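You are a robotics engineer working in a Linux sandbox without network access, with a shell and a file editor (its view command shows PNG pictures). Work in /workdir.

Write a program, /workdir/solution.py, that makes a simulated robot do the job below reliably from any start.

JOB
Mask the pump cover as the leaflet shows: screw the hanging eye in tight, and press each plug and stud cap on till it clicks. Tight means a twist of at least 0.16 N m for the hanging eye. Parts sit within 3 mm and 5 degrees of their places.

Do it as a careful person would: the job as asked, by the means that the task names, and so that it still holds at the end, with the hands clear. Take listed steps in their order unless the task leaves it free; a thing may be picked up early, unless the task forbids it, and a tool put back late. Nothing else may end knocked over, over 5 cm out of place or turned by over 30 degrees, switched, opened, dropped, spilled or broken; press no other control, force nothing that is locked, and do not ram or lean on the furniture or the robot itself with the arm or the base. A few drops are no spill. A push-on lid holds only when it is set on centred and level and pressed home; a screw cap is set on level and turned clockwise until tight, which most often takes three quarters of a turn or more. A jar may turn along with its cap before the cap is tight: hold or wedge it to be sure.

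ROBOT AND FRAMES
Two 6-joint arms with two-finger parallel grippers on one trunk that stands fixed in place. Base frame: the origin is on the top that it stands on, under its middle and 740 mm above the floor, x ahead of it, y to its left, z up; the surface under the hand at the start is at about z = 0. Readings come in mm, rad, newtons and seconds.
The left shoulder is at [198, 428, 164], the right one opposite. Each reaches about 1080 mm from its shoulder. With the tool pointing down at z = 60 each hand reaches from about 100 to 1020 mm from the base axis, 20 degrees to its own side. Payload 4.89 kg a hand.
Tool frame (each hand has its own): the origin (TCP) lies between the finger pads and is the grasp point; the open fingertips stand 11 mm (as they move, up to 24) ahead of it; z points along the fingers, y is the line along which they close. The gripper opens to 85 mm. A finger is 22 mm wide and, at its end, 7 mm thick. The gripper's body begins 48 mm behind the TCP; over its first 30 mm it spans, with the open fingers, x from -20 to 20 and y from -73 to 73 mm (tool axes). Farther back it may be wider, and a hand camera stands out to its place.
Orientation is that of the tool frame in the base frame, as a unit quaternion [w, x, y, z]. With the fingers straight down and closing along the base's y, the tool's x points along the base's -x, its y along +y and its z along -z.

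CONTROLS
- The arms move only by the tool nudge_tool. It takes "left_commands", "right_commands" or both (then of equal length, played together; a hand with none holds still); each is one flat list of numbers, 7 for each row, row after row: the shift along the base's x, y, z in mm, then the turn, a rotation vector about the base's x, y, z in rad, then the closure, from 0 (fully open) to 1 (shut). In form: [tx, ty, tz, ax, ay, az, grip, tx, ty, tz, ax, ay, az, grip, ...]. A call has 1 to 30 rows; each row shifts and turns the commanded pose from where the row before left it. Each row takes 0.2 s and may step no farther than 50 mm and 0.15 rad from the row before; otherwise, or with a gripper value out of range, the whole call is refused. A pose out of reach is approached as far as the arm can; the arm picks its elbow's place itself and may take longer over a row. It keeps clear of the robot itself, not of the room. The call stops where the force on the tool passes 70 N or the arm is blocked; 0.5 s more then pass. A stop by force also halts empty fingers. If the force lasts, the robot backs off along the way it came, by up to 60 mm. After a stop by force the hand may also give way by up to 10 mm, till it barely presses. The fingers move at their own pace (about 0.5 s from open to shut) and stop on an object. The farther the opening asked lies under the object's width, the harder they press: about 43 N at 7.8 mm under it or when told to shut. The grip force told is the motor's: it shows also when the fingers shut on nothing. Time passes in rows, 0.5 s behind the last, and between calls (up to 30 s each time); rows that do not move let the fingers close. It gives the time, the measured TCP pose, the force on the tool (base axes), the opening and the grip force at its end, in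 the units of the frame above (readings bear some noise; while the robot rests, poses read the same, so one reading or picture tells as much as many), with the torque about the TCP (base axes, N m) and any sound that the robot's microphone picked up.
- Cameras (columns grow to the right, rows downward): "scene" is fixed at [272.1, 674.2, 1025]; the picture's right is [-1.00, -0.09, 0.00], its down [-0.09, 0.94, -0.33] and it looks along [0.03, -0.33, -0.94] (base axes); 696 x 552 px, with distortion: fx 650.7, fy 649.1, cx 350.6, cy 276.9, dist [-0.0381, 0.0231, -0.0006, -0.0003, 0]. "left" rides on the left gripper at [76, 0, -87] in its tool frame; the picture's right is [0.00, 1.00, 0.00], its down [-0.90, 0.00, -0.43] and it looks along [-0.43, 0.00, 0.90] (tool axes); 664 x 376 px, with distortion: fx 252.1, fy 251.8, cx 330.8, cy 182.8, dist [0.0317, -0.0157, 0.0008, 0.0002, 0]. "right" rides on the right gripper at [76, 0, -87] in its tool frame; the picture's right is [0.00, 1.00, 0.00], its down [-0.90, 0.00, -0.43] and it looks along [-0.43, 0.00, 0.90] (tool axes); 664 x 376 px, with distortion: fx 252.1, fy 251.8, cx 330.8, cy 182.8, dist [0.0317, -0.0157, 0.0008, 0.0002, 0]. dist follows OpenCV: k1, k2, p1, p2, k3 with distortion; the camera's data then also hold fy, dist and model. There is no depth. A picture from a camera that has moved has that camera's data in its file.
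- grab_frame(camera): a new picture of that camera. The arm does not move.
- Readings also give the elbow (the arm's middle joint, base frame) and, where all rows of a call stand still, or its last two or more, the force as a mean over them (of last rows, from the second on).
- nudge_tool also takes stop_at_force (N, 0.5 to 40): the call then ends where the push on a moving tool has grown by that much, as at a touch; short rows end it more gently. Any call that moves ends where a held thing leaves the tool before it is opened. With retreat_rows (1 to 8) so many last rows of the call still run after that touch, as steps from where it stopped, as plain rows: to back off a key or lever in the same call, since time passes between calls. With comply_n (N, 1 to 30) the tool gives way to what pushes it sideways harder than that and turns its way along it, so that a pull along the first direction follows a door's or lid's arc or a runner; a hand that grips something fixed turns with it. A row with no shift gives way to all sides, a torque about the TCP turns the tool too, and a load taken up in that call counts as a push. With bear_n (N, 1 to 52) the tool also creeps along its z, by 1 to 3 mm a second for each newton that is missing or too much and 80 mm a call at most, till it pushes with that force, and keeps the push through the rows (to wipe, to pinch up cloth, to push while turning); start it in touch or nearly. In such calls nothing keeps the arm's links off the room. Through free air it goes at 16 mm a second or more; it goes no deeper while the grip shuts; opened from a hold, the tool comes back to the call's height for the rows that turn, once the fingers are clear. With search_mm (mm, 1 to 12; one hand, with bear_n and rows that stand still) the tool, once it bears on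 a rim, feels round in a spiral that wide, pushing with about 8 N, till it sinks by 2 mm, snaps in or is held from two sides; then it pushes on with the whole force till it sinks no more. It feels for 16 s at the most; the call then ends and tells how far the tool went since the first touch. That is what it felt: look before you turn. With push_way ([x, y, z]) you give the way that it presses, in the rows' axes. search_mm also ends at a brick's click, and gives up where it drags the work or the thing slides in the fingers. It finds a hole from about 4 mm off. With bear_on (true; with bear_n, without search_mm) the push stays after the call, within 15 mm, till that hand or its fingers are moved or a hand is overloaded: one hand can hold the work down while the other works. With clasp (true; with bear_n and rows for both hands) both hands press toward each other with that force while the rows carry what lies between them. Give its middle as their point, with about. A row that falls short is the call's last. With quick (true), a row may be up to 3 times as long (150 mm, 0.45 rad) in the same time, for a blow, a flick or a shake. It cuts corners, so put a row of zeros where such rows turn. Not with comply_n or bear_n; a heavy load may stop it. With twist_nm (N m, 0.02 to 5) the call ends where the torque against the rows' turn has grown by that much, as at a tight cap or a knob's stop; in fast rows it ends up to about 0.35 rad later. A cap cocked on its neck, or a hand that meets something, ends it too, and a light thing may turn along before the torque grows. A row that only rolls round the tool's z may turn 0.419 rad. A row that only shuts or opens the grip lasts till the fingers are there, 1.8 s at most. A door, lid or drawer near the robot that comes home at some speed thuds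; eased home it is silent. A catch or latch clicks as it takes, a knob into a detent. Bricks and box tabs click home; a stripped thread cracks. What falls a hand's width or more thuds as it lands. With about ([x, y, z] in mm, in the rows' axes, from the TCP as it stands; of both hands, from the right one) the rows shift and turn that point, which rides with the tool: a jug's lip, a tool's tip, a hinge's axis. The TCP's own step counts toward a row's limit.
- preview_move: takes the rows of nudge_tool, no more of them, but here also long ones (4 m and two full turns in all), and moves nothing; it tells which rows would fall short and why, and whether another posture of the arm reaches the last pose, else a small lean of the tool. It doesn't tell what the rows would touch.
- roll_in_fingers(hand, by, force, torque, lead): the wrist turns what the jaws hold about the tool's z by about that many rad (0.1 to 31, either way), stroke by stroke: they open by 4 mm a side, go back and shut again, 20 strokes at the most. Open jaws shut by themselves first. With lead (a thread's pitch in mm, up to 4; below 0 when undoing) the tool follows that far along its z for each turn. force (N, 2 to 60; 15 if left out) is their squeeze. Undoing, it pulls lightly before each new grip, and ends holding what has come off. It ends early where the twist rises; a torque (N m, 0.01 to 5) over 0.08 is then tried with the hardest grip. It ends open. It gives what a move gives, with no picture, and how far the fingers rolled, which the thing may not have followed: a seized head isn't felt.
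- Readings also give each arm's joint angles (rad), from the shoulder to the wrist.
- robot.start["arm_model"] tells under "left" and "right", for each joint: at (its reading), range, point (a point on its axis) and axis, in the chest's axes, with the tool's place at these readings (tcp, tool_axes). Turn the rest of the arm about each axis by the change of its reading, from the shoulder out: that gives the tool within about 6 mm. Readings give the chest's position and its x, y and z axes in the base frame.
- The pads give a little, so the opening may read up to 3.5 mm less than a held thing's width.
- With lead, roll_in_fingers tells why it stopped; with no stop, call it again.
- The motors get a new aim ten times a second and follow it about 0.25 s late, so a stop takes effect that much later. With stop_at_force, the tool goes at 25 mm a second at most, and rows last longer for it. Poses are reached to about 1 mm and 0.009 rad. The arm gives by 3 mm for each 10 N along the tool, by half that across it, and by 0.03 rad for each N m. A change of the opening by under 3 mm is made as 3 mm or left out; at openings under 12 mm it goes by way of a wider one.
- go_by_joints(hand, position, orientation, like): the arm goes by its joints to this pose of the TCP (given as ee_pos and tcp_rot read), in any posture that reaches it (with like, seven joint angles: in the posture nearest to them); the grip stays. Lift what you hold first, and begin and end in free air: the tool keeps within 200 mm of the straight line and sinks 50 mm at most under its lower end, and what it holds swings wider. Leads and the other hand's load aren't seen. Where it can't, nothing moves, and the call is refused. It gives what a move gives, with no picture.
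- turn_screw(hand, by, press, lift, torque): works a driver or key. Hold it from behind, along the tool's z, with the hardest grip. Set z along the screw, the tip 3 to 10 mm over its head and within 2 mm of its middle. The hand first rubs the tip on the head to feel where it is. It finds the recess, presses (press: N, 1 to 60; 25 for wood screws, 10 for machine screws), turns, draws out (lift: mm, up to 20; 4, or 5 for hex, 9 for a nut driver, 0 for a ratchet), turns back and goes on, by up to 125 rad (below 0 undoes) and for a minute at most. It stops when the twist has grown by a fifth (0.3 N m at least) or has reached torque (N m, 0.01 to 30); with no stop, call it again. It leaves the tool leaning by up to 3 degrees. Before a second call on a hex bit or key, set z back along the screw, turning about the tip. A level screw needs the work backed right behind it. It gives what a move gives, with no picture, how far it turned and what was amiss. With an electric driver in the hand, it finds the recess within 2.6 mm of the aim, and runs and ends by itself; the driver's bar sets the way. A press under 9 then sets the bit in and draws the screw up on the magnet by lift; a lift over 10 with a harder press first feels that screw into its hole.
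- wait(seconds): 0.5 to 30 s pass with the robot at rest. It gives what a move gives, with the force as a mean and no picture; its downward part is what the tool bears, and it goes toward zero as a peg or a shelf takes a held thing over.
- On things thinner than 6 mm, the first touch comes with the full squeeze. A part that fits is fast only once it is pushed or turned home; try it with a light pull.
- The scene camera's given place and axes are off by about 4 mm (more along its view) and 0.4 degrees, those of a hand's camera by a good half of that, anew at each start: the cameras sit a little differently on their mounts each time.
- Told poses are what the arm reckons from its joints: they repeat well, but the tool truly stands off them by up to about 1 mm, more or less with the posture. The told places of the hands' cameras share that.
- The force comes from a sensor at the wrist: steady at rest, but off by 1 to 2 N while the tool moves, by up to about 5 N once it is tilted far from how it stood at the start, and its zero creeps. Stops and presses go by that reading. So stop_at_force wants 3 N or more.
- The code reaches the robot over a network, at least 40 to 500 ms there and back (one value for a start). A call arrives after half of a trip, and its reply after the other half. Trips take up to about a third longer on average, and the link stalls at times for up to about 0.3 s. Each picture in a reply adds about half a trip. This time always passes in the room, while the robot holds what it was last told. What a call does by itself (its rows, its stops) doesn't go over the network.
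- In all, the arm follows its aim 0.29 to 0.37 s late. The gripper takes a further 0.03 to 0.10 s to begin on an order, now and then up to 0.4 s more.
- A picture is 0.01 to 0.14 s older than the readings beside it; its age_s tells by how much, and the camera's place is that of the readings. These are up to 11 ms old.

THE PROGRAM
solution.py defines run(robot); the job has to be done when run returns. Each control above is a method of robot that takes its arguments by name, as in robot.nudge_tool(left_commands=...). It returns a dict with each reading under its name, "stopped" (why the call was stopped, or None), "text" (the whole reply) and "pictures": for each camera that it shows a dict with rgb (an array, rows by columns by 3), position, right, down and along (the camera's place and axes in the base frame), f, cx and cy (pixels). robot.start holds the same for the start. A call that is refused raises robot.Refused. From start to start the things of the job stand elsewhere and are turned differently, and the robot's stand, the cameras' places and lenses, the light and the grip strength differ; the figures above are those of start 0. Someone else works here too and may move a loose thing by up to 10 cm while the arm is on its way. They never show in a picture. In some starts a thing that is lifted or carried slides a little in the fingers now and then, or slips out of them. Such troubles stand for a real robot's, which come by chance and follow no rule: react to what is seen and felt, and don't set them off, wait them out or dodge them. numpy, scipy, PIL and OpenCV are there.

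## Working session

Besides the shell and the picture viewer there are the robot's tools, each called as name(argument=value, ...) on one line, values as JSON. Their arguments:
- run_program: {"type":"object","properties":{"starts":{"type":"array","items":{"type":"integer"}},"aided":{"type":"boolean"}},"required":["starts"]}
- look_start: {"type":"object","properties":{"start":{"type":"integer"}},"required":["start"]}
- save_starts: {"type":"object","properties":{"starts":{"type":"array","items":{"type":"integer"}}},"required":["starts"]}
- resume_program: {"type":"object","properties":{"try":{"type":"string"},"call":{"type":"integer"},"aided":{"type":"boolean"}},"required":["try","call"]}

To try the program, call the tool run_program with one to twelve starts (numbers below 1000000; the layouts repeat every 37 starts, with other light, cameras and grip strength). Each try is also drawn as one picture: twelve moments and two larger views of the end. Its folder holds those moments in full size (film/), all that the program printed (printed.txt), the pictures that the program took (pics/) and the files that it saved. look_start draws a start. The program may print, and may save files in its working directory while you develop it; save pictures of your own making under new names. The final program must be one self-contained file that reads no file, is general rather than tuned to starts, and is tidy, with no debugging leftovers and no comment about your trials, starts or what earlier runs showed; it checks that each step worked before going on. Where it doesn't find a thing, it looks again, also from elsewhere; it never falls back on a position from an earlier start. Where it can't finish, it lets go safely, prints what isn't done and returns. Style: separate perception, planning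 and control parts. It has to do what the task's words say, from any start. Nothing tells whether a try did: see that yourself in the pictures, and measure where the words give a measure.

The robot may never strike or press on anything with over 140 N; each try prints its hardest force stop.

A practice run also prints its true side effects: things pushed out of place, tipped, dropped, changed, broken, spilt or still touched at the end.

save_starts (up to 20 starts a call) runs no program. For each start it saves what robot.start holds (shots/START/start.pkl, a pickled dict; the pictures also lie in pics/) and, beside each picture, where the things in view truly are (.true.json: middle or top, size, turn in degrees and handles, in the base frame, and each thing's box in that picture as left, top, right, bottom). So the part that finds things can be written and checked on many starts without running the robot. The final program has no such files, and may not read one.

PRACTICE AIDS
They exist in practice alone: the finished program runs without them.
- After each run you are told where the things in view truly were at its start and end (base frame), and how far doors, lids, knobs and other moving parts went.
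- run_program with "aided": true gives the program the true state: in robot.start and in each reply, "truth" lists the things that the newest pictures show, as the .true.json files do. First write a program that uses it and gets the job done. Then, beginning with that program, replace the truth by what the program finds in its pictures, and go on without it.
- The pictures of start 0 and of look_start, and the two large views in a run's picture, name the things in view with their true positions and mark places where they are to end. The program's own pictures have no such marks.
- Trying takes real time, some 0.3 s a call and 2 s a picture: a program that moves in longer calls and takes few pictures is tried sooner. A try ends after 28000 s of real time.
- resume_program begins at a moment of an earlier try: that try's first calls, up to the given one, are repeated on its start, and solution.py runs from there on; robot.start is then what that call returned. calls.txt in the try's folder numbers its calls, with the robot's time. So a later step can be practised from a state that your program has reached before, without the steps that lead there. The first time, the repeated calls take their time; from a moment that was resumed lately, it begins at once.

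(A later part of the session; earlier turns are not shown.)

run_program(starts=[68,1,2,5,8], aided=true)

```text
start 68: the program ran to its end; ended at 545 s after 288 calls; force stops 0; side effects: none; picture: runs/037_start68/film.png
truly, at the start (base frame, mm): pump cover middle [315.0, 276.0, 25.0], turned -124.0 degrees; large plug middle [614.0, 327.0, 17.0], turned 161.0 degrees; small plug middle [533.0, 495.0, 7.0], turned 138.0 degrees; small plug middle [291.0, 457.0, 7.0], turned -169.0 degrees; stud cap middle [199.0, 357.0, 7.0], turned -59.0 degrees; stud cap middle [251.0, 124.0, 7.0], turned -9.0 degrees; stud cap middle [178.0, 46.0, 7.0], turned 167.0 degrees; hanging eye middle [481.0, 353.0, 8.0], turned -36.0 degrees; leaflet middle [430.0, 27.0, 133.0], turned -127.0 degrees; plug block middle [431.0, 445.0, 11.0], turned -135.0 degrees
truly, at the end (base frame, mm): pump cover middle [315.0, 277.0, 25.0], turned -124.0 degrees; large plug middle [614.0, 327.0, 17.0], turned 161.0 degrees; small plug middle [533.0, 495.0, 7.0], turned 138.0 degrees; small plug middle [291.0, 457.0, 7.0], turned -169.0 degrees; stud cap middle [199.0, 357.0, 7.0], turned -59.0 degrees; stud cap middle [251.0, 124.0, 7.0], turned -9.0 degrees; stud cap middle [405.0, 319.0, 30.0], turned 99.0 degrees; stud cap middle [180.0, 52.0, 7.0], turned 76.0 degrees; hanging eye middle [481.0, 353.0, 8.0], turned -36.0 degrees; plug block middle [431.0, 445.0, 11.0], turned -135.0 degrees; leaflet middle [430.0, 27.0, 133.0], turned -127.0 degrees; peg board middle [49.0, 216.0, 11.0], turned -130.0 degrees
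Not done: 1 x hanging eye.
Not done: 1 x large plug.
Not done: 2 x small plug.
Not done: 3 x stud cap.
wall 738 cpu 258 calls 289 failures ['hover_over no free way for the arm']

start 1: the program ran to its end; ended at 1198 s after 629 calls; force stops 0; side effects: none; picture: runs/037_start1/film.png
truly, at the start (base frame, mm): pump cover middle [332.0, 190.0, 25.0], turned 129.0 degrees; large plug middle [456.0, 269.0, 17.0], turned 113.0 degrees; small plug middle [356.0, 357.0, 7.0], turned 5.0 degrees; small plug middle [206.0, 317.0, 7.0], turned -70.0 degrees; stud cap middle [126.0, 178.0, 7.0], turned 21.0 degrees; stud cap middle [217.0, 271.0, 7.0], turned -111.0 degrees; stud cap middle [120.0, 226.0, 7.0], turned -132.0 degrees; stud cap middle [288.0, 367.0, 7.0], turned -89.0 degrees; hanging eye middle [427.0, 415.0, 8.0], turned 96.0 degrees; leaflet middle [504.0, -2.0, 133.0], turned -136.0 degrees; peg board middle [159.0, 103.0, 11.0], turned -135.0 degrees
truly, at the end (base frame, mm): pump cover middle [332.0, 190.0, 25.0], turned 129.0 degrees; large plug middle [341.0, 198.0, 53.0], turned 108.0 degrees; small plug middle [288.0, 243.0, 42.0], turned 18.0 degrees; small plug middle [375.0, 138.0, 42.0], turned 3.0 degrees; stud cap middle [126.0, 178.0, 7.0], turned 21.0 degrees; stud cap middle [217.0, 271.0, 7.0], turned -111.0 degrees; stud cap middle [347.0, 92.0, 30.0], turned -82.0 degrees; stud cap middle [292.0, 203.0, 19.0], turned 150.0 degrees; hanging eye middle [427.0, 415.0, 8.0], turned 96.0 degrees; peg board middle [159.0, 103.0, 11.0], turned -135.0 degrees; leaflet middle [504.0, -2.0, 133.0], turned -136.0 degrees; plug block middle [533.0, 388.0, 11.0], turned -145.0 degrees
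Giving up: no way to take the stud cap.
Not done: 1 x hanging eye.
Not done: 3 x stud cap.
wall 1352 cpu 445 calls 630 failures ['fit_next dropped on purpose -34', 'fit_next dropped on purpose -22', 'fit_next dropped on purpose -42', 'fit_next dropped on purpose -14', 'taking no way to take the stud cap', 'taking no way to take the stud cap', 'taking no way to take the stud cap', 'taking no way to take the stud cap', 'taking no way to take the stud cap']

start 2: the program ran to its end; ended at 1020 s after 530 calls; force stops 0; side effects: none; picture: runs/037_start2/film.png
truly, at the start (base frame, mm): pump cover middle [286.0, 193.0, 25.0], turned -135.0 degrees; large plug middle [215.0, 309.0, 17.0], turned 153.0 degrees; small plug middle [455.0, 557.0, 7.0], turned 43.0 degrees; small plug middle [529.0, 415.0, 7.0], turned -16.0 degrees; stud cap middle [146.0, 169.0, 7.0], turned -118.0 degrees; stud cap middle [410.0, 169.0, 7.0], turned 37.0 degrees; stud cap middle [108.0, -30.0, 7.0], turned -119.0 degrees; hanging eye middle [312.0, 381.0, 8.0], turned 57.0 degrees; leaflet middle [521.0, 37.0, 133.0], turned -127.0 degrees; plug block middle [363.0, 448.0, 11.0], turned -124.0 degrees; peg board middle [63.0, 117.0, 11.0], turned -134.0 degrees
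truly, at the end (base frame, mm): pump cover middle [286.0, 193.0, 25.0], turned -135.0 degrees; large plug middle [278.0, 202.0, 53.0], turned 108.0 degrees; small plug middle [334.0, 241.0, 42.0], turned 80.0 degrees; small plug middle [238.0, 145.0, 42.0], turned 92.0 degrees; stud cap middle [146.0, 169.0, 7.0], turned -118.0 degrees; stud cap middle [383.0, 218.0, 30.0], turned 128.0 degrees; stud cap middle [108.0, -30.0, 7.0], turned -119.0 degrees; stud cap middle [262.0, 96.0, 30.0], turned 28.0 degrees; hanging eye middle [312.0, 381.0, 8.0], turned 57.0 degrees; leaflet middle [521.0, 37.0, 133.0], turned -127.0 degrees; plug block middle [363.0, 448.0, 11.0], turned -124.0 degrees; peg board middle [63.0, 117.0, 11.0], turned -134.0 degrees
Not done: 1 x hanging eye.
Not done: 2 x stud cap.
wall 1102 cpu 279 calls 531 failures ['fit_next dropped on purpose -34', 'fit_next dropped on purpose -14', 'fit_next dropped on purpose -46', 'fit_next dropped on purpose -26']

start 5: the program ran to its end; ended at 897 s after 529 calls; force stops 0; side effects: none; picture: runs/037_start5/film.png
truly, at the start (base frame, mm): pump cover middle [314.0, 204.0, 25.0], turned -130.0 degrees; large plug middle [488.0, 262.0, 17.0], turned 178.0 degrees; small plug middle [326.0, 468.0, 7.0], turned -114.0 degrees; small plug middle [309.0, 397.0, 7.0], turned -85.0 degrees; stud cap middle [177.0, -47.0, 7.0], turned 38.0 degrees; stud cap middle [55.0, 143.0, 7.0], turned 178.0 degrees; stud cap middle [119.0, 174.0, 7.0], turned 84.0 degrees; stud cap middle [112.0, 137.0, 15.0], turned 131.0 degrees; hanging eye middle [550.0, 407.0, 8.0], turned -172.0 degrees; leaflet middle [576.0, 79.0, 133.0], turned -129.0 degrees; plug block middle [455.0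, 386.0, 11.0], turned -140.0 degrees; peg board middle [133.0, 66.0, 11.0], turned -139.0 degrees
truly, at the end (base frame, mm): pump cover middle [314.0, 204.0, 25.0], turned -130.0 degrees; large plug middle [304.0, 212.0, 53.0], turned 153.0 degrees; small plug middle [357.0, 257.0, 42.0], turned 104.0 degrees; small plug middle [270.0, 152.0, 42.0], turned -122.0 degrees; stud cap middle [177.0, -47.0, 7.0], turned 38.0 degrees; stud cap middle [55.0, 143.0, 7.0], turned 178.0 degrees; stud cap middle [119.0, 174.0, 7.0], turned 84.0 degrees; stud cap middle [263.0, 184.0, 19.0], turned -176.0 degrees; hanging eye middle [550.0, 407.0, 8.0], turned -172.0 degrees; peg board middle [133.0, 66.0, 11.0], turned -139.0 degrees; leaflet middle [576.0, 79.0, 133.0], turned -129.0 degrees
Giving up: no way to take the stud cap.
Not done: 1 x hanging eye.
Not done: 4 x stud cap.
wall 1063 cpu 339 calls 530 failures ['fit_next dropped on purpose -22', 'fit_next dropped on purpose -22', 'fit_next dropped on purpose -42', 'taking no way to take the stud cap', 'taking no way to take the stud cap', 'taking no way to take the stud cap', 'taking no way to take the stud cap']

start 8: the program ran to its end; ended at 1075 s after 577 calls; force stops 0; side effects: none; picture: runs/037_start8/film.png
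truly, at the start (base frame, mm): pump cover middle [283.0, -212.0, 25.0], turned -45.0 degrees; large plug middle [13.0, -133.0, 17.0], turned 139.0 degrees; small plug middle [85.0, -227.0, 7.0], turned -16.0 degrees; small plug middle [175.0, -349.0, 7.0], turned -81.0 degrees; stud cap middle [227.0, -296.0, 7.0], turned -44.0 degrees; stud cap middle [558.0, -356.0, 7.0], turned 9.0 degrees; stud cap middle [484.0, -395.0, 19.0], turned 147.0 degrees; stud cap middle [381.0, -491.0, 7.0], turned 162.0 degrees; hanging eye middle [346.0, -100.0, 8.0], turned 33.0 degrees; leaflet middle [488.0, -10.0, 133.0], turned -37.0 degrees; plug block middle [120.0, -64.0, 11.0], turned -45.0 degrees
truly, at the end (base frame, mm): pump cover middle [283.0, -212.0, 25.0], turned -45.0 degrees; large plug middle [274.0, -221.0, 53.0], turned 126.0 degrees; small plug middle [331.0, -260.0, 42.0], turned -125.0 degrees; small plug middle [235.0, -164.0, 42.0], turned 86.0 degrees; stud cap middle [227.0, -296.0, 7.0], turned -44.0 degrees; stud cap middle [263.0, -168.0, 19.0], turned -175.0 degrees; stud cap middle [484.0, -395.0, 19.0], turned 147.0 degrees; stud cap middle [381.0, -491.0, 7.0], turned 162.0 degrees; hanging eye middle [346.0, -100.0, 8.0], turned 33.0 degrees; leaflet middle [488.0, -10.0, 133.0], turned -37.0 degrees; plug block middle [120.0, -64.0, 11.0], turned -45.0 degrees; peg board middle [432.0, -397.0, 11.0], turned -56.0 degrees
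Giving up: no way to take the stud cap.
Not done: 1 x hanging eye.
Not done: 4 x stud cap.
wall 1238 cpu 409 calls 578 failures ['fit_next dropped on purpose -22', 'fit_next dropped on purpose -38', 'fit_next dropped on purpose -18', 'taking no way to take the stud cap', 'taking no way to take the stud cap']
```

```bash
cd /workdir && ls && ls dev dev/src && wc -l dev/src/*.py && ls runs | tail -20 && cat dev/build.py
```

```text
dev
keep
pics
runs
shots
solution.py
start0
tmp
dev:
__pycache__
ana.py
build.py
cov0.py
data.py
exp.py
lib0.py
sol.py
src
x_drag.py
x_drop.py
x_dropa.py
x_nook.py
x_preview.py
x_probe68.py
x_record.py
x_survey.py

dev/src:
00_head.py
10_models.py
20_view.py
22_search.py
24_fit.py
26_parts.py
28_scene.py
30_motion.py
32_plan.py
34_planner.py
40_arm.py
44_worker.py
50_job.py
   186 dev/src/00_head.py
   231 dev/src/10_models.py
   115 dev/src/20_view.py
   177 dev/src/22_search.py
   159 dev/src/24_fit.py
   138 dev/src/26_parts.py
   184 dev/src/28_scene.py
   158 dev/src/30_motion.py
   265 dev/src/32_plan.py
   124 dev/src/34_planner.py
   139 dev/src/40_arm.py
   257 dev/src/44_worker.py
   196 dev/src/50_job.py
  2329 total
032_start58
032_start61
032_start62
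032_start68
033_start68
034_start68
035_start1
035_start2
035_start3
036_start1
036_start2
036_start3
036_start5
036_start68
036_start8
037_start1
037_start2
037_start5
037_start68
037_start8
import sys,glob
src=''.join(open(f).read() for f in sorted(glob.glob('/workdir/dev/src/*.py')))
open('/workdir/dev/sol.py','w').write(src)
for extra in sys.argv[1:]: src+='\n'+open('/workdir/dev/'+extra).read()
open('/workdir/solution.py','w').write(src.rstrip()+'\n')
```

```bash
cd /workdir && cat dev/src/00_head.py dev/src/50_job.py
```

```text
"""Mask a pump cover: hanging eye, large plug, two small plugs, four stud caps, in that order.

The arm nearer to the cover looks the bench over with its hand camera, and calibrates that camera
on the cover. It takes each part with a slanted hand, turns it upright and stands it in its seat.
Then it comes from above, to screw the eye tight or to press a plug or cap till it snaps.
Lengths are in mm and angles in rad; places are in the base frame unless said otherwise.
"""
from contextlib import contextmanager
from dataclasses import dataclass, field, replace
from functools import cached_property, lru_cache
from itertools import islice, product

import cv2
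import numpy as np
from numpy.linalg import norm
from scipy.spatial.transform import Rotation


class Failure(Exception):
    """A step that did not work out."""


# ======================================================================================
# Geometry
# ======================================================================================

EX, EY, UP = np.eye(3)
rad = np.radians


def unit(v):
    v = np.asarray(v, float)
    return v / np.maximum(norm(v, axis=-1, keepdims=True), 1e-12)


def dot(a, b):
    return (a * b).sum(-1)


def turn(vector):
    return Rotation.from_rotvec(vector).as_matrix()


def yaws(angles):
    return turn(np.multiply.outer(angles, UP))


def turn_vector(matrix):
    return Rotation.from_matrix(matrix).as_rotvec()


def heading(azimuth):
    return np.stack([np.cos(azimuth), np.sin(azimuth), np.zeros_like(azimuth, float)], -1)


def azimuth_of(v):
    return float(np.arctan2(v[1], v[0]))


def angle_between(a, b):
    return float(np.arccos(np.clip(unit(a) @ unit(b), -1, 1)))


def around(count):
    return np.arange(count) * 2 * np.pi / count


def at_height(point, z):
    return np.array([point[0], point[1], z], float)


def axes_from(z, y=None):
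    """Axes with the given z, and with y as near as may be to the given one (level if none)."""
    z = unit(z)
    if y is None:
        y = np.cross(UP, z) if abs(z[2]) < 0.999 else EY
    x = unit(np.cross(y, z))
    return np.column_stack([x, np.cross(z, x), z])


def pointing_down(azimuth, tilt=0.0):
    """Tool axes with the camera's side toward azimuth; a positive tilt swings the fingers that way."""
    return axes_from(-UP, np.cross(-UP, heading(azimuth))) @ turn(EY * tilt)


@dataclass(frozen=True, eq=False)
class Pose:
    """A place with axes, or a row of many."""
    p: np.ndarray
    R: np.ndarray = field(default_factory=lambda: np.eye(3))

    @staticmethod
    def row(poses):
        return Pose(np.reshape([pose.p for pose in poses], (-1, 3)), np.reshape([pose.R for pose in poses], (-1, 3, 3)))

    def __getitem__(self, index):
        return Pose(self.p[index], self.R[index])

    def __matmul__(self, other):
        return Pose(self.p + (self.R @ other.p[..., None])[..., 0], self.R @ other.R)

    def __call__(self, points):
        return np.asarray(points, float) @ self.R.T + self.p

    def local(self, points):
        return (np.asarray(points, float) - self.p) @ self.R

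    def inverse(self):
        back = np.swapaxes(self.R, -1, -2)
        return Pose(-(back @ self.p[..., None])[..., 0], back)

    def shifted(self, shift):
        return Pose(self.p + shift, self.R)

    def stepped(self, step):
        """Moved by a shift and a turn vector, both along its own axes."""
        return self @ Pose(np.asarray(step[:3], float), turn(step[3:6]))

    def toward(self, other, share):
        swing = turn_vector(other.R @ self.R.T)
        return Pose(self.p + share * (other.p - self.p), turn(share * swing) @ self.R)

    def gap(self, other):
        return norm(other.p - self.p), norm(turn_vector(other.R @ self.R.T))

    @property
    def axis(self):
        return self.R[..., 2]


def flat_pose(x, y, yaw, z=0.0):
    return Pose(np.array([x, y, z], float), turn(UP * yaw))


def prism_distance(local, half, radius):
    q = np.abs(local) - half
    side = (np.hypot(np.maximum(q[..., 0], 0), np.maximum(q[..., 1], 0))
            + np.minimum(np.maximum(q[..., 0], q[..., 1]), 0) - radius)
    return np.hypot(np.maximum(side, 0), np.maximum(q[..., 2], 0)) + np.minimum(np.maximum(side, q[..., 2]), 0)


@dataclass(frozen=True, eq=False)
class Solid:
    """A prism along its own z with a rounded rectangle as its section: a box, a rod or a plate."""
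    pose: Pose
    half: tuple
    radius: float = 0.0
    margin: float = 0.0     # that a hand has to keep from it

    def moved(self, pose):
        return replace(self, pose=pose @ self.pose)

    def distance(self, points):
        return prism_distance(self.pose.local(points), self.half, self.radius)

    @cached_property
    def mesh(self):
        """Points spread over its sides."""
        rim = np.array([np.sign(d) * self.half + self.radius * d for d in heading(around(12) + 0.1)])
        rim = np.linspace(rim, np.roll(rim, 1, 0), 6, endpoint=False)
        return self.pose(np.linspace(rim - UP * self.half[2], rim + UP * self.half[2], 6).reshape(-1, 3))


def moved(solids, pose):
    return [solid.moved(pose) for solid in solids]


def shunned(solids, margin):
    return [replace(solid, margin=margin) for solid in solids]


def box(xs, ys, zs, radius=0.0):
    spans = np.array([xs, ys, zs], float)
    half = np.abs(spans[:, 1] - spans[:, 0]) / 2 - [radius, radius, 0]
    return Solid(Pose(spans.mean(1)), tuple(half), radius)


def rod(start, end, radius):
    start, end = np.asarray(start, float), np.asarray(end, float)
    return Solid(Pose((start + end) / 2, axes_from(end - start)), (0, 0, norm(end - start) / 2), radius)


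def pillar(x, y, top, radius):
    return rod((x, y, 0), (x, y, top), radius)


# ======================================================================================
# The job
# ======================================================================================

class Job:
    ATTEMPTS = 20       # for each part

    def __init__(self, robot):
        self.link, self.scene = Link(robot), Scene(robot.start)
        arms = [Arm(self.link, side) for side in (self.scene.near_side, self.scene.far_side)]
        by_chain = {arm.chain: arm for arm in arms}
        self.planner = Planner(self.scene, list(by_chain), lambda chain: by_chain[chain].joints)
        self.near, self.far = (Worker(arm, other, self.scene, self.planner) for arm, other in (arms, arms[::-1]))
        self.worker, self.surveys = self.near, 0

    def run(self):
        self.far.arm.glide(self.far.arm.aim.shifted(UP * max(400 - self.far.arm.pose.p[2], 0)), step=15)
        self.far.park()
        for _ in range(3):
            for kind in (EYE, *COLOURED):
                while self.scene.free_seats(kind):
                    self.persist(self.fit_next, kind)
            self.persist(self.check_all)
            if len(self.scene.fitted) == len(SEATS):
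                return
        raise Failure("parts do not stay in their seats")

    def persist(self, step, *arguments):
        """Repeats a step till it says that it is done; after a failure the hand first withdraws."""
        trouble, stuck = Failure("the step does not come to an end"), False
        for _ in range(self.ATTEMPTS):
            try:
                if stuck:
                    self.worker.withdraw()
                    stuck = False
                if step(*arguments):
                    return
            except Failure as failure:
                trouble, stuck = failure, True
        raise trouble

    def use(self, chain):
        """Parks the working arm and takes the other one, if need be."""
        if chain is not self.worker.chain:
            self.worker.park()
            self.worker = self.near if chain is self.near.chain else self.far
            if self.scene.whole:
                self.calibrate([])

    def chains(self):
        """Both arms, the working one first."""
        return [self.worker.chain, self.worker.other.chain]

    # ---- looking ----

    def survey(self):
        """Looks the whole bench over; each time from other places."""
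        scene, shift = self.scene, (0, 70, -70)[self.surveys % 3]
        scene.whole, self.surveys = False, self.surveys + 1
        self.use(self.near.chain)
        row = scene.place(np.linspace(680, 110, 5) + shift, np.array([30, 70, 20, 70, 50]), 400)
        views = self.worker.views_down(row, -scene.back)
        scene.spot_cover(views)
        others = self.worker.views_down(scene.place(np.array([230, 560]) + shift, np.array([80, 80]), 400), scene.back)
        scene.spot_leaflet(views + others)
        views = self.calibrate(views) + others
        scene.spot_leaflet(views)
        scene.spot_holders(views)
        scene.review(views)
        scene.whole = True

    def calibrate(self, views):
        """Measures the cover, and the working arm's camera with it; gives all views used."""
        views = views + self.worker.views_of(self.scene.cover.p + 30 * UP, 4 if views else 5, 200, variety=0.4)
        fit = calibrate(views, self.scene.cover, solids_of(self.scene.fitted.values()))
        if fit.support < 0.3:
            self.scene.whole = False
            raise Failure("the cover cannot be made out")
        self.scene.move_cover(fit.pose)
        return views

    def inspect(self, part):
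        """Looks at a part from close by, and follows it if it has been moved; gives it as it is now."""
        scene, kind = self.scene, part.kind
        for _ in range(3):
            aim = part.pose.p
            views = self.worker.views_of(aim)
            scene.loose.remove(part)
            scene.review(views, aim)
            part = min(scene.loose_of(kind), default=None,
                       key=lambda other: norm(other.pose.p - aim) - 300 * other.likeness * (kind is EYE))
            if part is None or norm(part.pose.p - aim) > 130:
                break
            if norm(part.pose.p - aim) < 25:
                if kind is not EYE or part.clear:
                    return part
                scene.loose.remove(part)
                break
        raise Failure(f"the {kind.name} is not where it was seen")

    def look_at_seat(self, seat):
        """The part as it stands in its seat; None if it does not."""
        views = self.worker.views_of(seated_pose(self.scene.cover, seat, seat.depth).p, 3 if seat.kind is EYE else 2)
        self.scene.refit_cover(views)
        return self.scene.standing_part(views, seat)

    def check_all(self):
        """Looks whether every part is still home, in doubt from close by; those that are not count as loose again."""
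        scene = self.scene
        views = self.worker.views_of(scene.cover.p + 40 * UP, 4, 230)
        scene.refit_cover(views)
        for seat in list(scene.fitted):
            seen = scene.standing_part(views, seat)
            if not (scene.is_home(seat, seen) or scene.is_home(seat, self.look_at_seat(seat))):
                scene.loose.append(scene.fitted.pop(seat))
        return True

    # ---- doing ----

    def fit_next(self, kind):
        """Takes one more part of a kind a stage on; tells whether it is home."""
        scene = self.scene
        if not scene.whole or not scene.loose_of(kind):
            self.survey()
        parts = sorted(scene.loose_of(kind), key=lambda part: -part.likeness)[:1 if kind is EYE else None]
        if not parts:
            raise Failure(f"no {kind.name} is to be seen")
        for part in parts:
            if not part.support:
                self.inspect(part)
                return False
            if scene.seat_under(part):
                return self.fasten(scene.seat_under(part), part)
        try:
            chain, part, _ = self.planner.taking(parts, self.chains())
        except Failure:
            scene.doubt(parts)
            self.planner.failed.clear()
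            raise
        self.use(chain)
        part = self.inspect(part)
        if scene.seat_under(part):
            return False
        move = self.worker.reach_for(part)
        if isinstance(move, Shove):
            self.worker.shove(part, move)
            return False
        self.worker.pick(part, move)
        if move.direct:
            return self.fasten(*self.worker.stand_in_seat())
        self.worker.lay()
        return False

    def fasten(self, seat, part):
        """Screws or presses home a part that stands in its seat."""
        scene = self.scene
        seen = self.look_at_seat(seat)
        scene.loose.remove(part)
        if seen is None:
            scene.lose(seat.kind, part.pose.p)
            raise Failure(f"the {seat.kind.name} does not stand in its seat")
        part = scene.aligned(seat, seen, seat.depth)
        scene.loose.append(part)
        if seat is EYE_SEAT:
            scene.doubt([part])     # in case the screwing fails
            self.use(self.planner.sweep(part, self.chains())[0])
            self.worker.screw(part)
            seen = self.look_at_seat(seat)
            if not scene.is_home(seat, seen):
                raise Failure("the eye is not down on its boss")
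        elif not self.link.clicked:     # a light fit may have snapped home as it was led in
            self.use(self.planner.pressing(part, self.chains())[0])
            self.worker.press(part)
        scene.loose = [other for other in scene.loose if other is not part and other.kind is not EYE]
        scene.fitted[seat] = scene.aligned(seat, seen, seat.depth + seat.travel)
        self.link.clicked = False
        return True

    def finish(self):
        """Leaves the hands empty and clear of the work, and tells what is not done."""
        try:
            self.persist(lambda: self.worker.withdraw() or True)
        except Failure as failure:
            print(f"The hand could not withdraw: {failure}.")
        for kind in (EYE, *COLOURED):
            if self.scene.free_seats(kind):
                print(f"Not done: {len(self.scene.free_seats(kind))} x {kind.name}.")


def run(robot):
    job = Job(robot)
    try:
        job.run()
    except Failure as failure:
        print(f"Giving up: {failure}.")
    job.finish()
```

```bash
cd /workdir && cat dev/src/10_models.py dev/src/30_motion.py
```

```text
# ======================================================================================
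# Shapes of the things and of the robot
# ======================================================================================

@dataclass(frozen=True)
class Kind:
    """A sort of part. Its z axis points up when it is fitted; its origin is its (ring's) middle."""
    name: str
    profile: tuple      # (height, radius) from the lower end up
    colour: str
    rest_slope: float = 0.0     # of its axis, as it lies on its side
    rest_height: float = 0.0    # of its origin, as it lies on its side

    @property
    def foot(self):
        return -self.profile[0][0]

    @property
    def top(self):
        return RING_RADIUS + RING_TUBE if self is EYE else self.profile[-1][0]

    @property
    def girth(self):
        return 2 * (self.top if self is EYE else max(radius for _, radius in self.profile))

    def radius_at(self, height):
        return float(np.interp(height, *np.transpose(self.profile)))


RING_RADIUS, RING_TUBE = 14.0, 3.9      # the eye's ring lies in its own y-z plane
THREAD_PITCH = 1.25
EYE = Kind("hanging eye", ((-35, 4), (-22.1, 4), (-22, 10), (-19, 9.6), (-16, 7.8), (-14, 5.5)), "steel", rad(-10), 6.6)
LARGE_PLUG = Kind("large plug", ((-16.5, 14.3), (15.5, 19.0), (16.5, 18.2)), "red", rad(8), 16.5)
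SMALL_PLUG = Kind("small plug", ((-15.4, 5.45), (14.4, 9.55), (15.4, 8.75)), "blue", rad(7.6), 7.4)
CAP = Kind("stud cap", ((-14.25, 6.85), (11.0, 6.85), (14.25, 4.85)), "green", 0.0, 7.0)
CAP_SEAM = 6.5      # the height of a thin dark line round the cap
COLOURED = (LARGE_PLUG, SMALL_PLUG, CAP)


@dataclass(frozen=True)
class Seat:
    """Where a part goes, in the cover's frame."""
    kind: Kind
    mouth: tuple    # the middle of the bore's rim or of the stud's tip
    depth: float    # how far past the mouth the part's lower end comes by its own weight
    entry: float    # how far the hand leads it in
    travel: float = 1.0     # from where it comes by its weight to home


STUDS = [(x, y) for x in (-86, 86) for y in (-51, 51)]
EYE_SEAT = Seat(EYE, (0, 52, 30), 7.0, 6.0, 5.0)
SEATS = ([EYE_SEAT, Seat(LARGE_PLUG, (0, -12, 50), 12.5, 9.0)]
         + [Seat(SMALL_PLUG, (x, 0, 38), 10.5, 7.0) for x in (-68, 68)]
         + [Seat(CAP, (x, y, 35), 18.3, 9.0) for x, y in STUDS])

# The cover's machined edges as (x, y, z, radius), and its plate as (half length, half width, height).
COVER_CIRCLES = ([(0, -12, 50, r) for r in (16.4, 29.4)] + [(0, 52, 30, r) for r in (3.3, 11.5)]
                 + [(x, 0, 38, r) for x in (-68, 68) for r in (6.8, 15.0)] + [(x, y, 15, 10.1) for x, y in STUDS])
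COVER_BORES = COVER_CIRCLES[0:8:2]
COVER_PLATE = (109.5, 74.5, 11.5)
COVER_BOSSES = [pillar(0, -12, 50, 29), pillar(0, 52, 30, 11), pillar(-68, 0, 38, 14.5), pillar(68, 0, 38, 14.5)]
COVER_STUDS = [pillar(x, y, 35, 4) for x, y in STUDS]
COVER_SOLIDS = ([box((-110, 110), (-75, 75), (0, 12), 16), box((-68, 68), (-5, 5), (0, 26))]
                + COVER_BOSSES + COVER_STUDS + [pillar(x, y, 15, 10) for x, y in STUDS])
COVER_BRIGHT = COVER_STUDS + [rod((x, y, z - 1), (x, y, z), r) for x, y, z, r in COVER_CIRCLES]

# The leaflet's sheet leans back toward its own +y; its origin is the middle of its foot.
SHEET_HALF_WIDTH, SHEET_RISE = 210.0, np.array([0, 134.0, 265.0])
LEAFLET_SOLIDS = [Solid(Pose(SHEET_RISE / 2, axes_from(SHEET_RISE)), (1, SHEET_HALF_WIDTH, norm(SHEET_RISE) / 2), 6),
                  box((-200, 200), (70, 195), (0, 130)), box((-200, 200), (20, 195), (0, 30))]

# The wooden holders as (half length, half width, height), with their holes or pegs as (x, y, radius).
BLOCK, BLOCK_HOLES = (65.0, 62.5, 21.0), [(-35, -25, 16.5), (-35, 35, 4.5), (30, -30, 7.5), (30, 30, 7.5)]
BOARD, BOARD_PEGS = (60.0, 60.0, 12.0), [(x, y, 3) for x in (-30, 30) for y in (-30, 30)]
BLOCK_SOLIDS = [box((-BLOCK[0], BLOCK[0]), (-BLOCK[1], BLOCK[1]), (0, BLOCK[2]))]
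BOARD_SOLIDS = ([box((-BOARD[0], BOARD[0]), (-BOARD[1], BOARD[1]), (0, BOARD[2]))]
                + [pillar(x, y, 21, r) for x, y, r in BOARD_PEGS])

BENCH = box((-3000, 3000), (-3000, 3000), (-100, 0))
POST_SOLIDS = ([pillar(0, 0, 50, 53), box((-105, 62), (-45, 45), (45, 105), 25), rod((-15, 0, 60), (-55, 0, 300), 28)]
               + shunned([rod((-55, 0, 300), (-170, 0, 1000), 28)], 33))

FULL_OPENING = 85.3
PAD_HALF_WIDTH = 11.0
CAMERA_IN_TOOL = Pose(np.array([76.0, 0, -87.0]), axes_from((-0.4305, 0, 0.9026), (-0.9026, 0, -0.4305)))
CAMERA_SLANT = rad(25.5)


def tip_reach(opening):
    """How far the fingertips stand ahead of the TCP; they swing on links of 57 mm."""
    return 24.3 - 57.15 * (1 - np.sqrt(1 - (opening / 114.3 - 0.094) ** 2))


@lru_cache(maxsize=None)
def finger_solids(opening):
    """What the fingers hide from the hand's camera, in the tool frame."""
    tip, solids = tip_reach(opening), []
    for side in (-1, 1):
        inner = side * opening / 2
        solids += [box((-11, 11), (inner, inner + side * 7.5), (tip - 38, tip)),
                   box((-8, 8), (inner + side * 7, inner + side * 14), (tip - 38, tip - 1)),
                   box((-15, 15), (inner + side, inner + side * 27), (tip - 54, tip - 32))]
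        for root, thick in ((14, 11), (58 + opening / 9, 11)):
            link = rod((0, inner + side * (10 if root < 20 else 22), tip - 42), (0, side * root, -66), thick)
            solids.append(replace(link, half=(0, 9, link.half[2])))
    return solids + [box((-20, 20), (-42, 42), (-70, -52))]


@lru_cache(maxsize=None)
def hand_balls(opening):
    """The hand as balls (x, y, z, radius) in the tool frame: tight at the pads, generous farther back."""
    tip, balls = tip_reach(opening), []
    for side in (-1, 1):
        inner = opening / 2
        balls += [(x, side * (inner + y), tip - z, 0) for x in np.linspace(-11, 11, 7) for y in (0, 3.5, 7)
                  for z in (0, 3.5, 7, 11, 15, 20, 26, 32) if abs(x) == 11 or y != 3.5 or z == 0]
        balls += [(x, side * (inner + 9.5), tip - z, 4) for x in (-4, 4) for z in (10, 15, 20, 26, 32)]
        balls += [(x, side * (inner + y), tip - 45, 13) for x in (-5, 5) for y in (8, 18)]
        for share in (0.33, 0.66, 1):
            y = (inner + 18) * (1 - share) + (54 + opening / 7) * share
            z = (tip - 45) * (1 - share) - (62 + opening / 4) * share
            balls += [(x, side * y, z, 14) for x in (-7, 7)]
        balls += [(0, side * 18, -70, 26), (-44, side * 8, -92, 18), (-44, side * 8, -109, 18)]
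    balls += [(0, 0, -z, 45) for z in (118, 145, 175, 205, 240)] + [(84, 0, -98, 26), (55, 0, -113, 14)]
    return np.array(balls, float)


@lru_cache(maxsize=None)
def part_balls(kind):
    """A part as balls (x, y, z, radius) in its own frame."""
    low, high = kind.profile[0][0], kind.profile[-1][0]
    heights = np.linspace(low + kind.radius_at(low), high - kind.radius_at(high), 6)
    balls = [(0, 0, h, kind.radius_at(h)) for h in heights]
    if kind is EYE:
        balls += [(0, RING_RADIUS * c, RING_RADIUS * s, RING_TUBE) for c, s, _ in heading(around(20))]
    return np.array(balls, float)


@dataclass(eq=False)
class Part:
    kind: Kind
    pose: Pose
    support: float = 0.0    # how much of its outline the pictures bear out, from 0 to 1
    likeness: float = 0.0   # how well they show its colour and shape, from 0 to 1

    @property
    def clear(self):
        """Whether the pictures leave little doubt about it."""
        return self.support + self.likeness > 0.72 if self.kind is EYE else self.support > 0.6

    def solids(self):
        pose, kind = self.pose, self.kind
        if kind is EYE:
            pieces = [(-RING_TUBE * EX, RING_TUBE * EX, kind.top), (-22 * UP, -15 * UP, 10), (-35 * UP, -22 * UP, 4)]
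        else:
            cuts = np.linspace(-kind.foot, kind.top, 2 if kind is CAP else 4)
            pieces = [(a * UP, b * UP, max(kind.radius_at(a), kind.radius_at(b - 1))) for a, b in zip(cuts, cuts[1:])]
        return [rod(*piece).moved(pose) for piece in pieces]


class Chain:
    """Kinematics of one arm, with the elbow up and the wrist ahead. The left arm mirrors the right."""
    UPPER, FORE, OFFSET, WRIST, TOOL = 425.0, 392.0, 134.0, 100.0, 242.1

    def __init__(self, side, start):
        model = start["arm_model"][side]
        self.side, self.shoulder = side, np.add(model["point"][0], start["chest position"])
        self.mirror = np.array([1.0, 1.0 if side == "right" else -1.0, 1.0])
        self.limits = np.delete(model["range"], 2, axis=0) + [0.06, -0.06]
        self.limits[4] = 0.4, np.pi - 0.4

    def frames(self, q):
        """For rows of joint angles: the tool's poses, and each link as (start, end, radius)."""
        pan, lift, bend, pitch, yaw, roll = np.atleast_2d(q).T[..., None]
        ahead = heading(pan[:, 0])
        side = np.cross(UP, ahead)
        elbow = self.UPPER * (np.sin(lift) * ahead + np.cos(lift) * UP)
        wrist = elbow + self.FORE * (np.sin(lift + bend) * ahead + np.cos(lift + bend) * UP)
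        dip = lift + bend - pitch
        out = np.cos(dip) * ahead - np.sin(dip) * UP
        z = np.sin(yaw) * np.cross(side, out) + np.cos(yaw) * side
        x = -np.cos(roll) * out - np.sin(roll) * np.cross(z, out)
        knee = wrist + self.OFFSET * side
        hub = knee + self.WRIST * out
        links = [(0 * side - 150 * UP, 0 * side - 90 * UP, 72), (0 * side - 90 * UP, 0 * side + 20 * UP, 62),
                 (0 * side, 158 * side, 62), (138 * side, elbow + 138 * side, 54), (elbow + 150 * side, elbow, 60),
                 (elbow + 7 * side, wrist + 7 * side, 42), (wrist - 13 * side, knee, 44),
                 (knee - 10 * out, hub + 10 * out, 44), (hub - 20 * z, hub, 44)]
        m = self.mirror
        axes = np.stack([x, np.cross(z, x), z], -1) * m[:, None] * m
        links = [(self.shoulder + a * m, self.shoulder + b * m, r) for a, b, r in links]
        return Pose(self.shoulder + (hub + self.TOOL * z) * m, axes), links

    def pose(self, q):
        return self.frames(q)[0][0]

    def joints(self, pose):
        """Joint angles for a tool pose or a row of them, whatever their limits. Out of reach the elbow is straight."""
        m = self.mirror
        x, _, z = np.moveaxis(pose.R * m[:, None] * m, -1, 0)
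        hub = (pose.p - self.shoulder) * m - self.TOOL * z
        radius = np.maximum(norm(hub[..., :2], axis=-1), self.OFFSET)
        pan = np.arctan2(hub[..., 1], hub[..., 0]) - np.arcsin(self.OFFSET / radius)
        ahead = heading(pan)
        dip = np.arctan2(-dot(z, ahead), -z[..., 2])
        out = np.cos(dip)[..., None] * ahead - np.sin(dip)[..., None] * UP
        wrist = hub - self.WRIST * out
        reach, rise = dot(wrist, ahead), wrist[..., 2]
        cosine = (reach ** 2 + rise ** 2 - self.UPPER ** 2 - self.FORE ** 2) / (2 * self.UPPER * self.FORE)
        bend = np.arccos(np.clip(cosine, -1, 1))
        lift = np.arctan2(reach, rise) - np.arctan2(self.FORE * np.sin(bend), self.UPPER + self.FORE * np.cos(bend))
        yaw = np.arccos(np.clip(dot(z, np.cross(UP, ahead)), -1, 1))
        roll = np.arctan2(-dot(x, np.cross(z, out)), -dot(x, out))
        return np.stack([pan, lift, bend, lift + bend - dip, yaw, roll], -1)

    def allowed(self, q):
        """Which rows of joint angles lie within the limits and clear of the singular postures."""
        q = np.atleast_2d(q)
        lift, fore = q[:, 1], q[:, 1] + q[:, 2]
        ahead = self.UPPER * np.sin(lift) + self.FORE * np.sin(fore) + self.WRIST * np.cos(fore - q[:, 3])
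        return ((q >= self.limits[:, 0]) & (q <= self.limits[:, 1])).all(1) & (ahead > 70) & (q[:, 2] > 0.3)

    def solids(self, q):
        """The arm as solids, from its base out."""
        tools, links = self.frames(q)
        hand = [box((-60, 105), (-80, 80), (-125, -55)), box((-22, 22), (-80, 80), (-55, 25)),
                rod(-242 * UP, -120 * UP, 45)]
        rods = [rod(a[0] - r * unit(b[0] - a[0]), b[0] + r * unit(b[0] - a[0]), r) for a, b, r in links]
        return shunned(rods + moved(hand, tools[0]), 6)


# ======================================================================================
# Planning: free space
# ======================================================================================

HOVER = 45.0        # how far from a grasp or a place the hand stops before it comes straight in


class Space:
    """Tells where one arm can go among given solids, with a given opening and maybe a part in hand.

    Rooms are least distances, one for each of a row of poses; they are capped, and below zero in a collision.
    """
    LINK_MARGIN, SELF_MARGIN, CAP = 15.0, 36.0, 40.0

    def __init__(self, chain, solids, opening, held=None):
        self.chain, self.solids, self.opening = chain, solids, opening
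        self.poses = Pose.row([solid.pose for solid in solids])
        self.halves = np.array([solid.half for solid in solids])
        self.radii, self.margins = np.array([(solid.radius, solid.margin) for solid in solids]).T
        self.hand = hand_balls(round(opening))
        if held is not None:
            balls = part_balls(held.kind)
            self.hand = np.vstack([self.hand, np.c_[held.pose(balls[:, :3]), balls[:, 3]]])

    def _room(self, points, radii, cap=CAP, margin=0.0):
        room, middles, margins = np.full(len(points), cap), points.mean(1), np.maximum(self.margins, margin)
        spans = (norm(points - middles[:, None], axis=-1) + radii).max(1)
        local = np.einsum("nsi,sij->nsj", middles[:, None] - self.poses.p, self.poses.R)
        near = prism_distance(local, self.halves, self.radii) - spans[:, None] - margins < cap
        for k in np.flatnonzero(near.any(0)):
            gaps = (self.solids[k].distance(points[near[:, k]]) - radii).min(1)
            room[near[:, k]] = np.minimum(room[near[:, k]], gaps - margins[k])
        return room

    @staticmethod
    def _placed(tools, balls):
        return tools.p[:, None] + balls[:, :3] @ np.swapaxes(tools.R, 1, 2), balls[:, 3]

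    def pad_room(self, tools, cap=CAP):
        return self._room(*self._placed(tools, self.hand[self.hand[:, 2] > -15]), cap)

    def body_room(self, tools, cap=CAP):
        return self._room(*self._placed(tools, self.hand[self.hand[:, 2] <= -15]), cap)

    def hand_room(self, tools, cap=CAP):
        return np.minimum(self.pad_room(tools, cap), self.body_room(tools, cap))

    def link_room(self, q):
        """The room of the arm's links beyond their margins, from the solids and from each other."""
        tools, links = self.chain.frames(q)

        def string(chosen):
            shares = [np.linspace(0, 1, 2 + int(norm(b[0] - a[0]) / 40))[:, None] for a, b, _ in chosen]
            return (np.concatenate([a[:, None] + s * (b - a)[:, None] for (a, b, _), s in zip(chosen, shares)], 1),
                    np.concatenate([np.full(len(s), r) for (_, _, r), s in zip(chosen, shares)]))

        def off_link(link, points, radii):
            a, b, radius = link
            along = (b - a)[:, None]
            share = np.clip(dot(points - a[:, None], along) / dot(along, along), 0, 1)
            return (norm(points - a[:, None] - share[..., None] * along, axis=-1) - radii - radius).min(1)

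        hand = self._placed(tools, self.hand[(self.hand[:, 3] >= 4) & (self.hand[:, 2] > -180)])
        wrist = string(links[6:])
        gaps = [off_link(link, *hand) for link in links[:6]] + [off_link(link, *wrist) for link in links[:4]]
        room = np.minimum(self._room(*string(links[2:]), margin=self.LINK_MARGIN), np.min(gaps, 0) - self.SELF_MARGIN)
        return np.where(self.chain.allowed(q), room, -100.0)

    def room(self, q):
        """The room of the whole arm, for rows of joint angles."""
        links = self.link_room(q)
        return np.minimum(self.hand_room(self.chain.frames(q)[0]), np.where(links < 0, links, np.inf))

    def shaft_room(self, tools, ways=UP):
        """The room of the whole arm as the tool goes from each pose straight out to where it hovers."""
        low, high = self.chain.joints(tools), self.chain.joints(tools.shifted(ways * HOVER))
        room = np.where(np.abs(high - low).max(1) < 1.5, self.hand_room(tools, 15.0), -100.0)
        between = [self.chain.joints(tools.shifted(ways * HOVER * share)) for share in (1 / 3, 2 / 3)]
        for q in (low, high, *between):
            if (room > 0).any():
                room[room > 0] = np.minimum(room[room > 0], self.room(q[room > 0]))
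        return room

    def _free(self, a, b, margin):
        """Whether the straight way in joint space keeps the margin, which tapers off at tight ends."""
        count = 2 + int(np.abs(b - a).max() / 0.05)
        shares = np.linspace(0, 1, count)
        if count > 12 and self.room(a + shares[3:-3:4, None] * (b - a)).min() < min(0, *self.room([a, b])) - 1:
            return False
        room = self.room(a + shares[:, None] * (b - a))
        steps = np.arange(count)
        wanted = np.minimum(margin, np.minimum(room[0] - 1 + 2 * steps, room[-1] - 1 + 2 * steps[::-1]))
        return bool((room >= wanted).all())

    def _vias(self, start, goal, margin):
        """Free postures about the way from start to goal, more of them above it; the smallest detours first."""
        rng, vias = np.random.default_rng(0), []
        for spread in np.repeat([0.15, 0.3, 0.5, 0.8], 60):
            via = start + rng.uniform(-0.1, 1.1, 6 if spread > 0.2 else 1) * (goal - start)
            via += rng.normal(0, spread, 6) * [0.7, 0.6, 0.6, 0.7, 0.5, 1]
            vias.append(via - [0, 0.1, 0.3, 0.4, 0, 0] * rng.uniform(0, 1.5, 1))
        vias = np.array(vias)[self.room(vias) > margin]
        return vias[np.argsort(norm(vias - start, axis=1) + norm(vias - goal, axis=1))]

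    def _grow(self, ways, via, margin):
        """Adds a way on from the nearest of the ways to a via, or a step toward it; tells whether it gets there."""
        way = min(ways, key=lambda way: norm(way[-1] - via))
        for end in (via, way[-1] + 0.3 * unit(via - way[-1])):
            if self.room(end)[0] > margin and self._free(way[-1], end, margin):
                ways.append(way + [end])
                return end is via
        return False

    def routes(self, start, goal, margin=15.0):
        """Free ways from start to goal as joint waypoints: the straight one, those with a detour, then longer ones."""
        if self._free(start, goal, margin):
            yield [start, goal]
        vias = self._vias(start, goal, margin)
        for via in vias[:60]:
            if self._free(start, via, margin) and self._free(via, goal, margin):
                yield [start, via, goal]
        outward, homeward = [[start]], [[goal]]
        for via in [*vias, *vias]:
            if self._grow(outward, via, margin) & self._grow(homeward, via, margin):
                yield outward[-1] + homeward[-1][-2::-1]


def camera_pose(place, axes):
    """The tool pose with these axes that brings the camera to a place."""
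    return Pose(place - axes @ CAMERA_IN_TOOL.p, axes)


def viewpoints(space, start, target, distance, count, variety=0.0):
    """Joint angles from which the camera sees a target, over the fingertips, from well spread directions.

    With variety the hand is also turned differently from view to view.
    """
    options = list(product(around(12), rad([-12, 18, 48]), (-0.45, 0, 0.45), (1, 1.3, 1.7)))
    axes, farther = np.array([pointing_down(*option[:2]) for option in options]), np.array(options)[:, 3]
    offsets = np.array([R @ [-0.3, aside, 0.954] * distance * far for R, (_, _, aside, far) in zip(axes, options)])
    joints = space.chain.joints(camera_pose(target - offsets, axes))
    lines = target - offsets[:, None] * np.linspace(0.2, 1, 12)[:, None]
    hidden = np.min([solid.distance(lines).min(1) for solid in space.solids + space.chain.solids(start)[:2]], 0) < 8
    merit = np.where(space.room(joints) > 20, 0.0, -np.inf) - 0.6 * (farther - 1) - 1.5 * hidden
    sights, chosen = unit(offsets), []
    for _ in range(count):
        gain = merit - 0.08 * np.abs(joints - (joints[chosen[-1]] if chosen else start)).max(1)
        if chosen:
            gain += np.arccos(np.clip(sights @ sights[chosen].T, -1, 1)).min(1).clip(0, 0.7)
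            gain += variety * norm(axes[:, None] - axes[chosen], axis=(2, 3)).min(1)
        else:
            gain -= np.arccos(-sights[:, 2].clip(-1, 1))
        if not np.isfinite(gain.max()):
            raise Failure("no place to look from")
        chosen.append(int(gain.argmax()))
    return list(joints[chosen])
```

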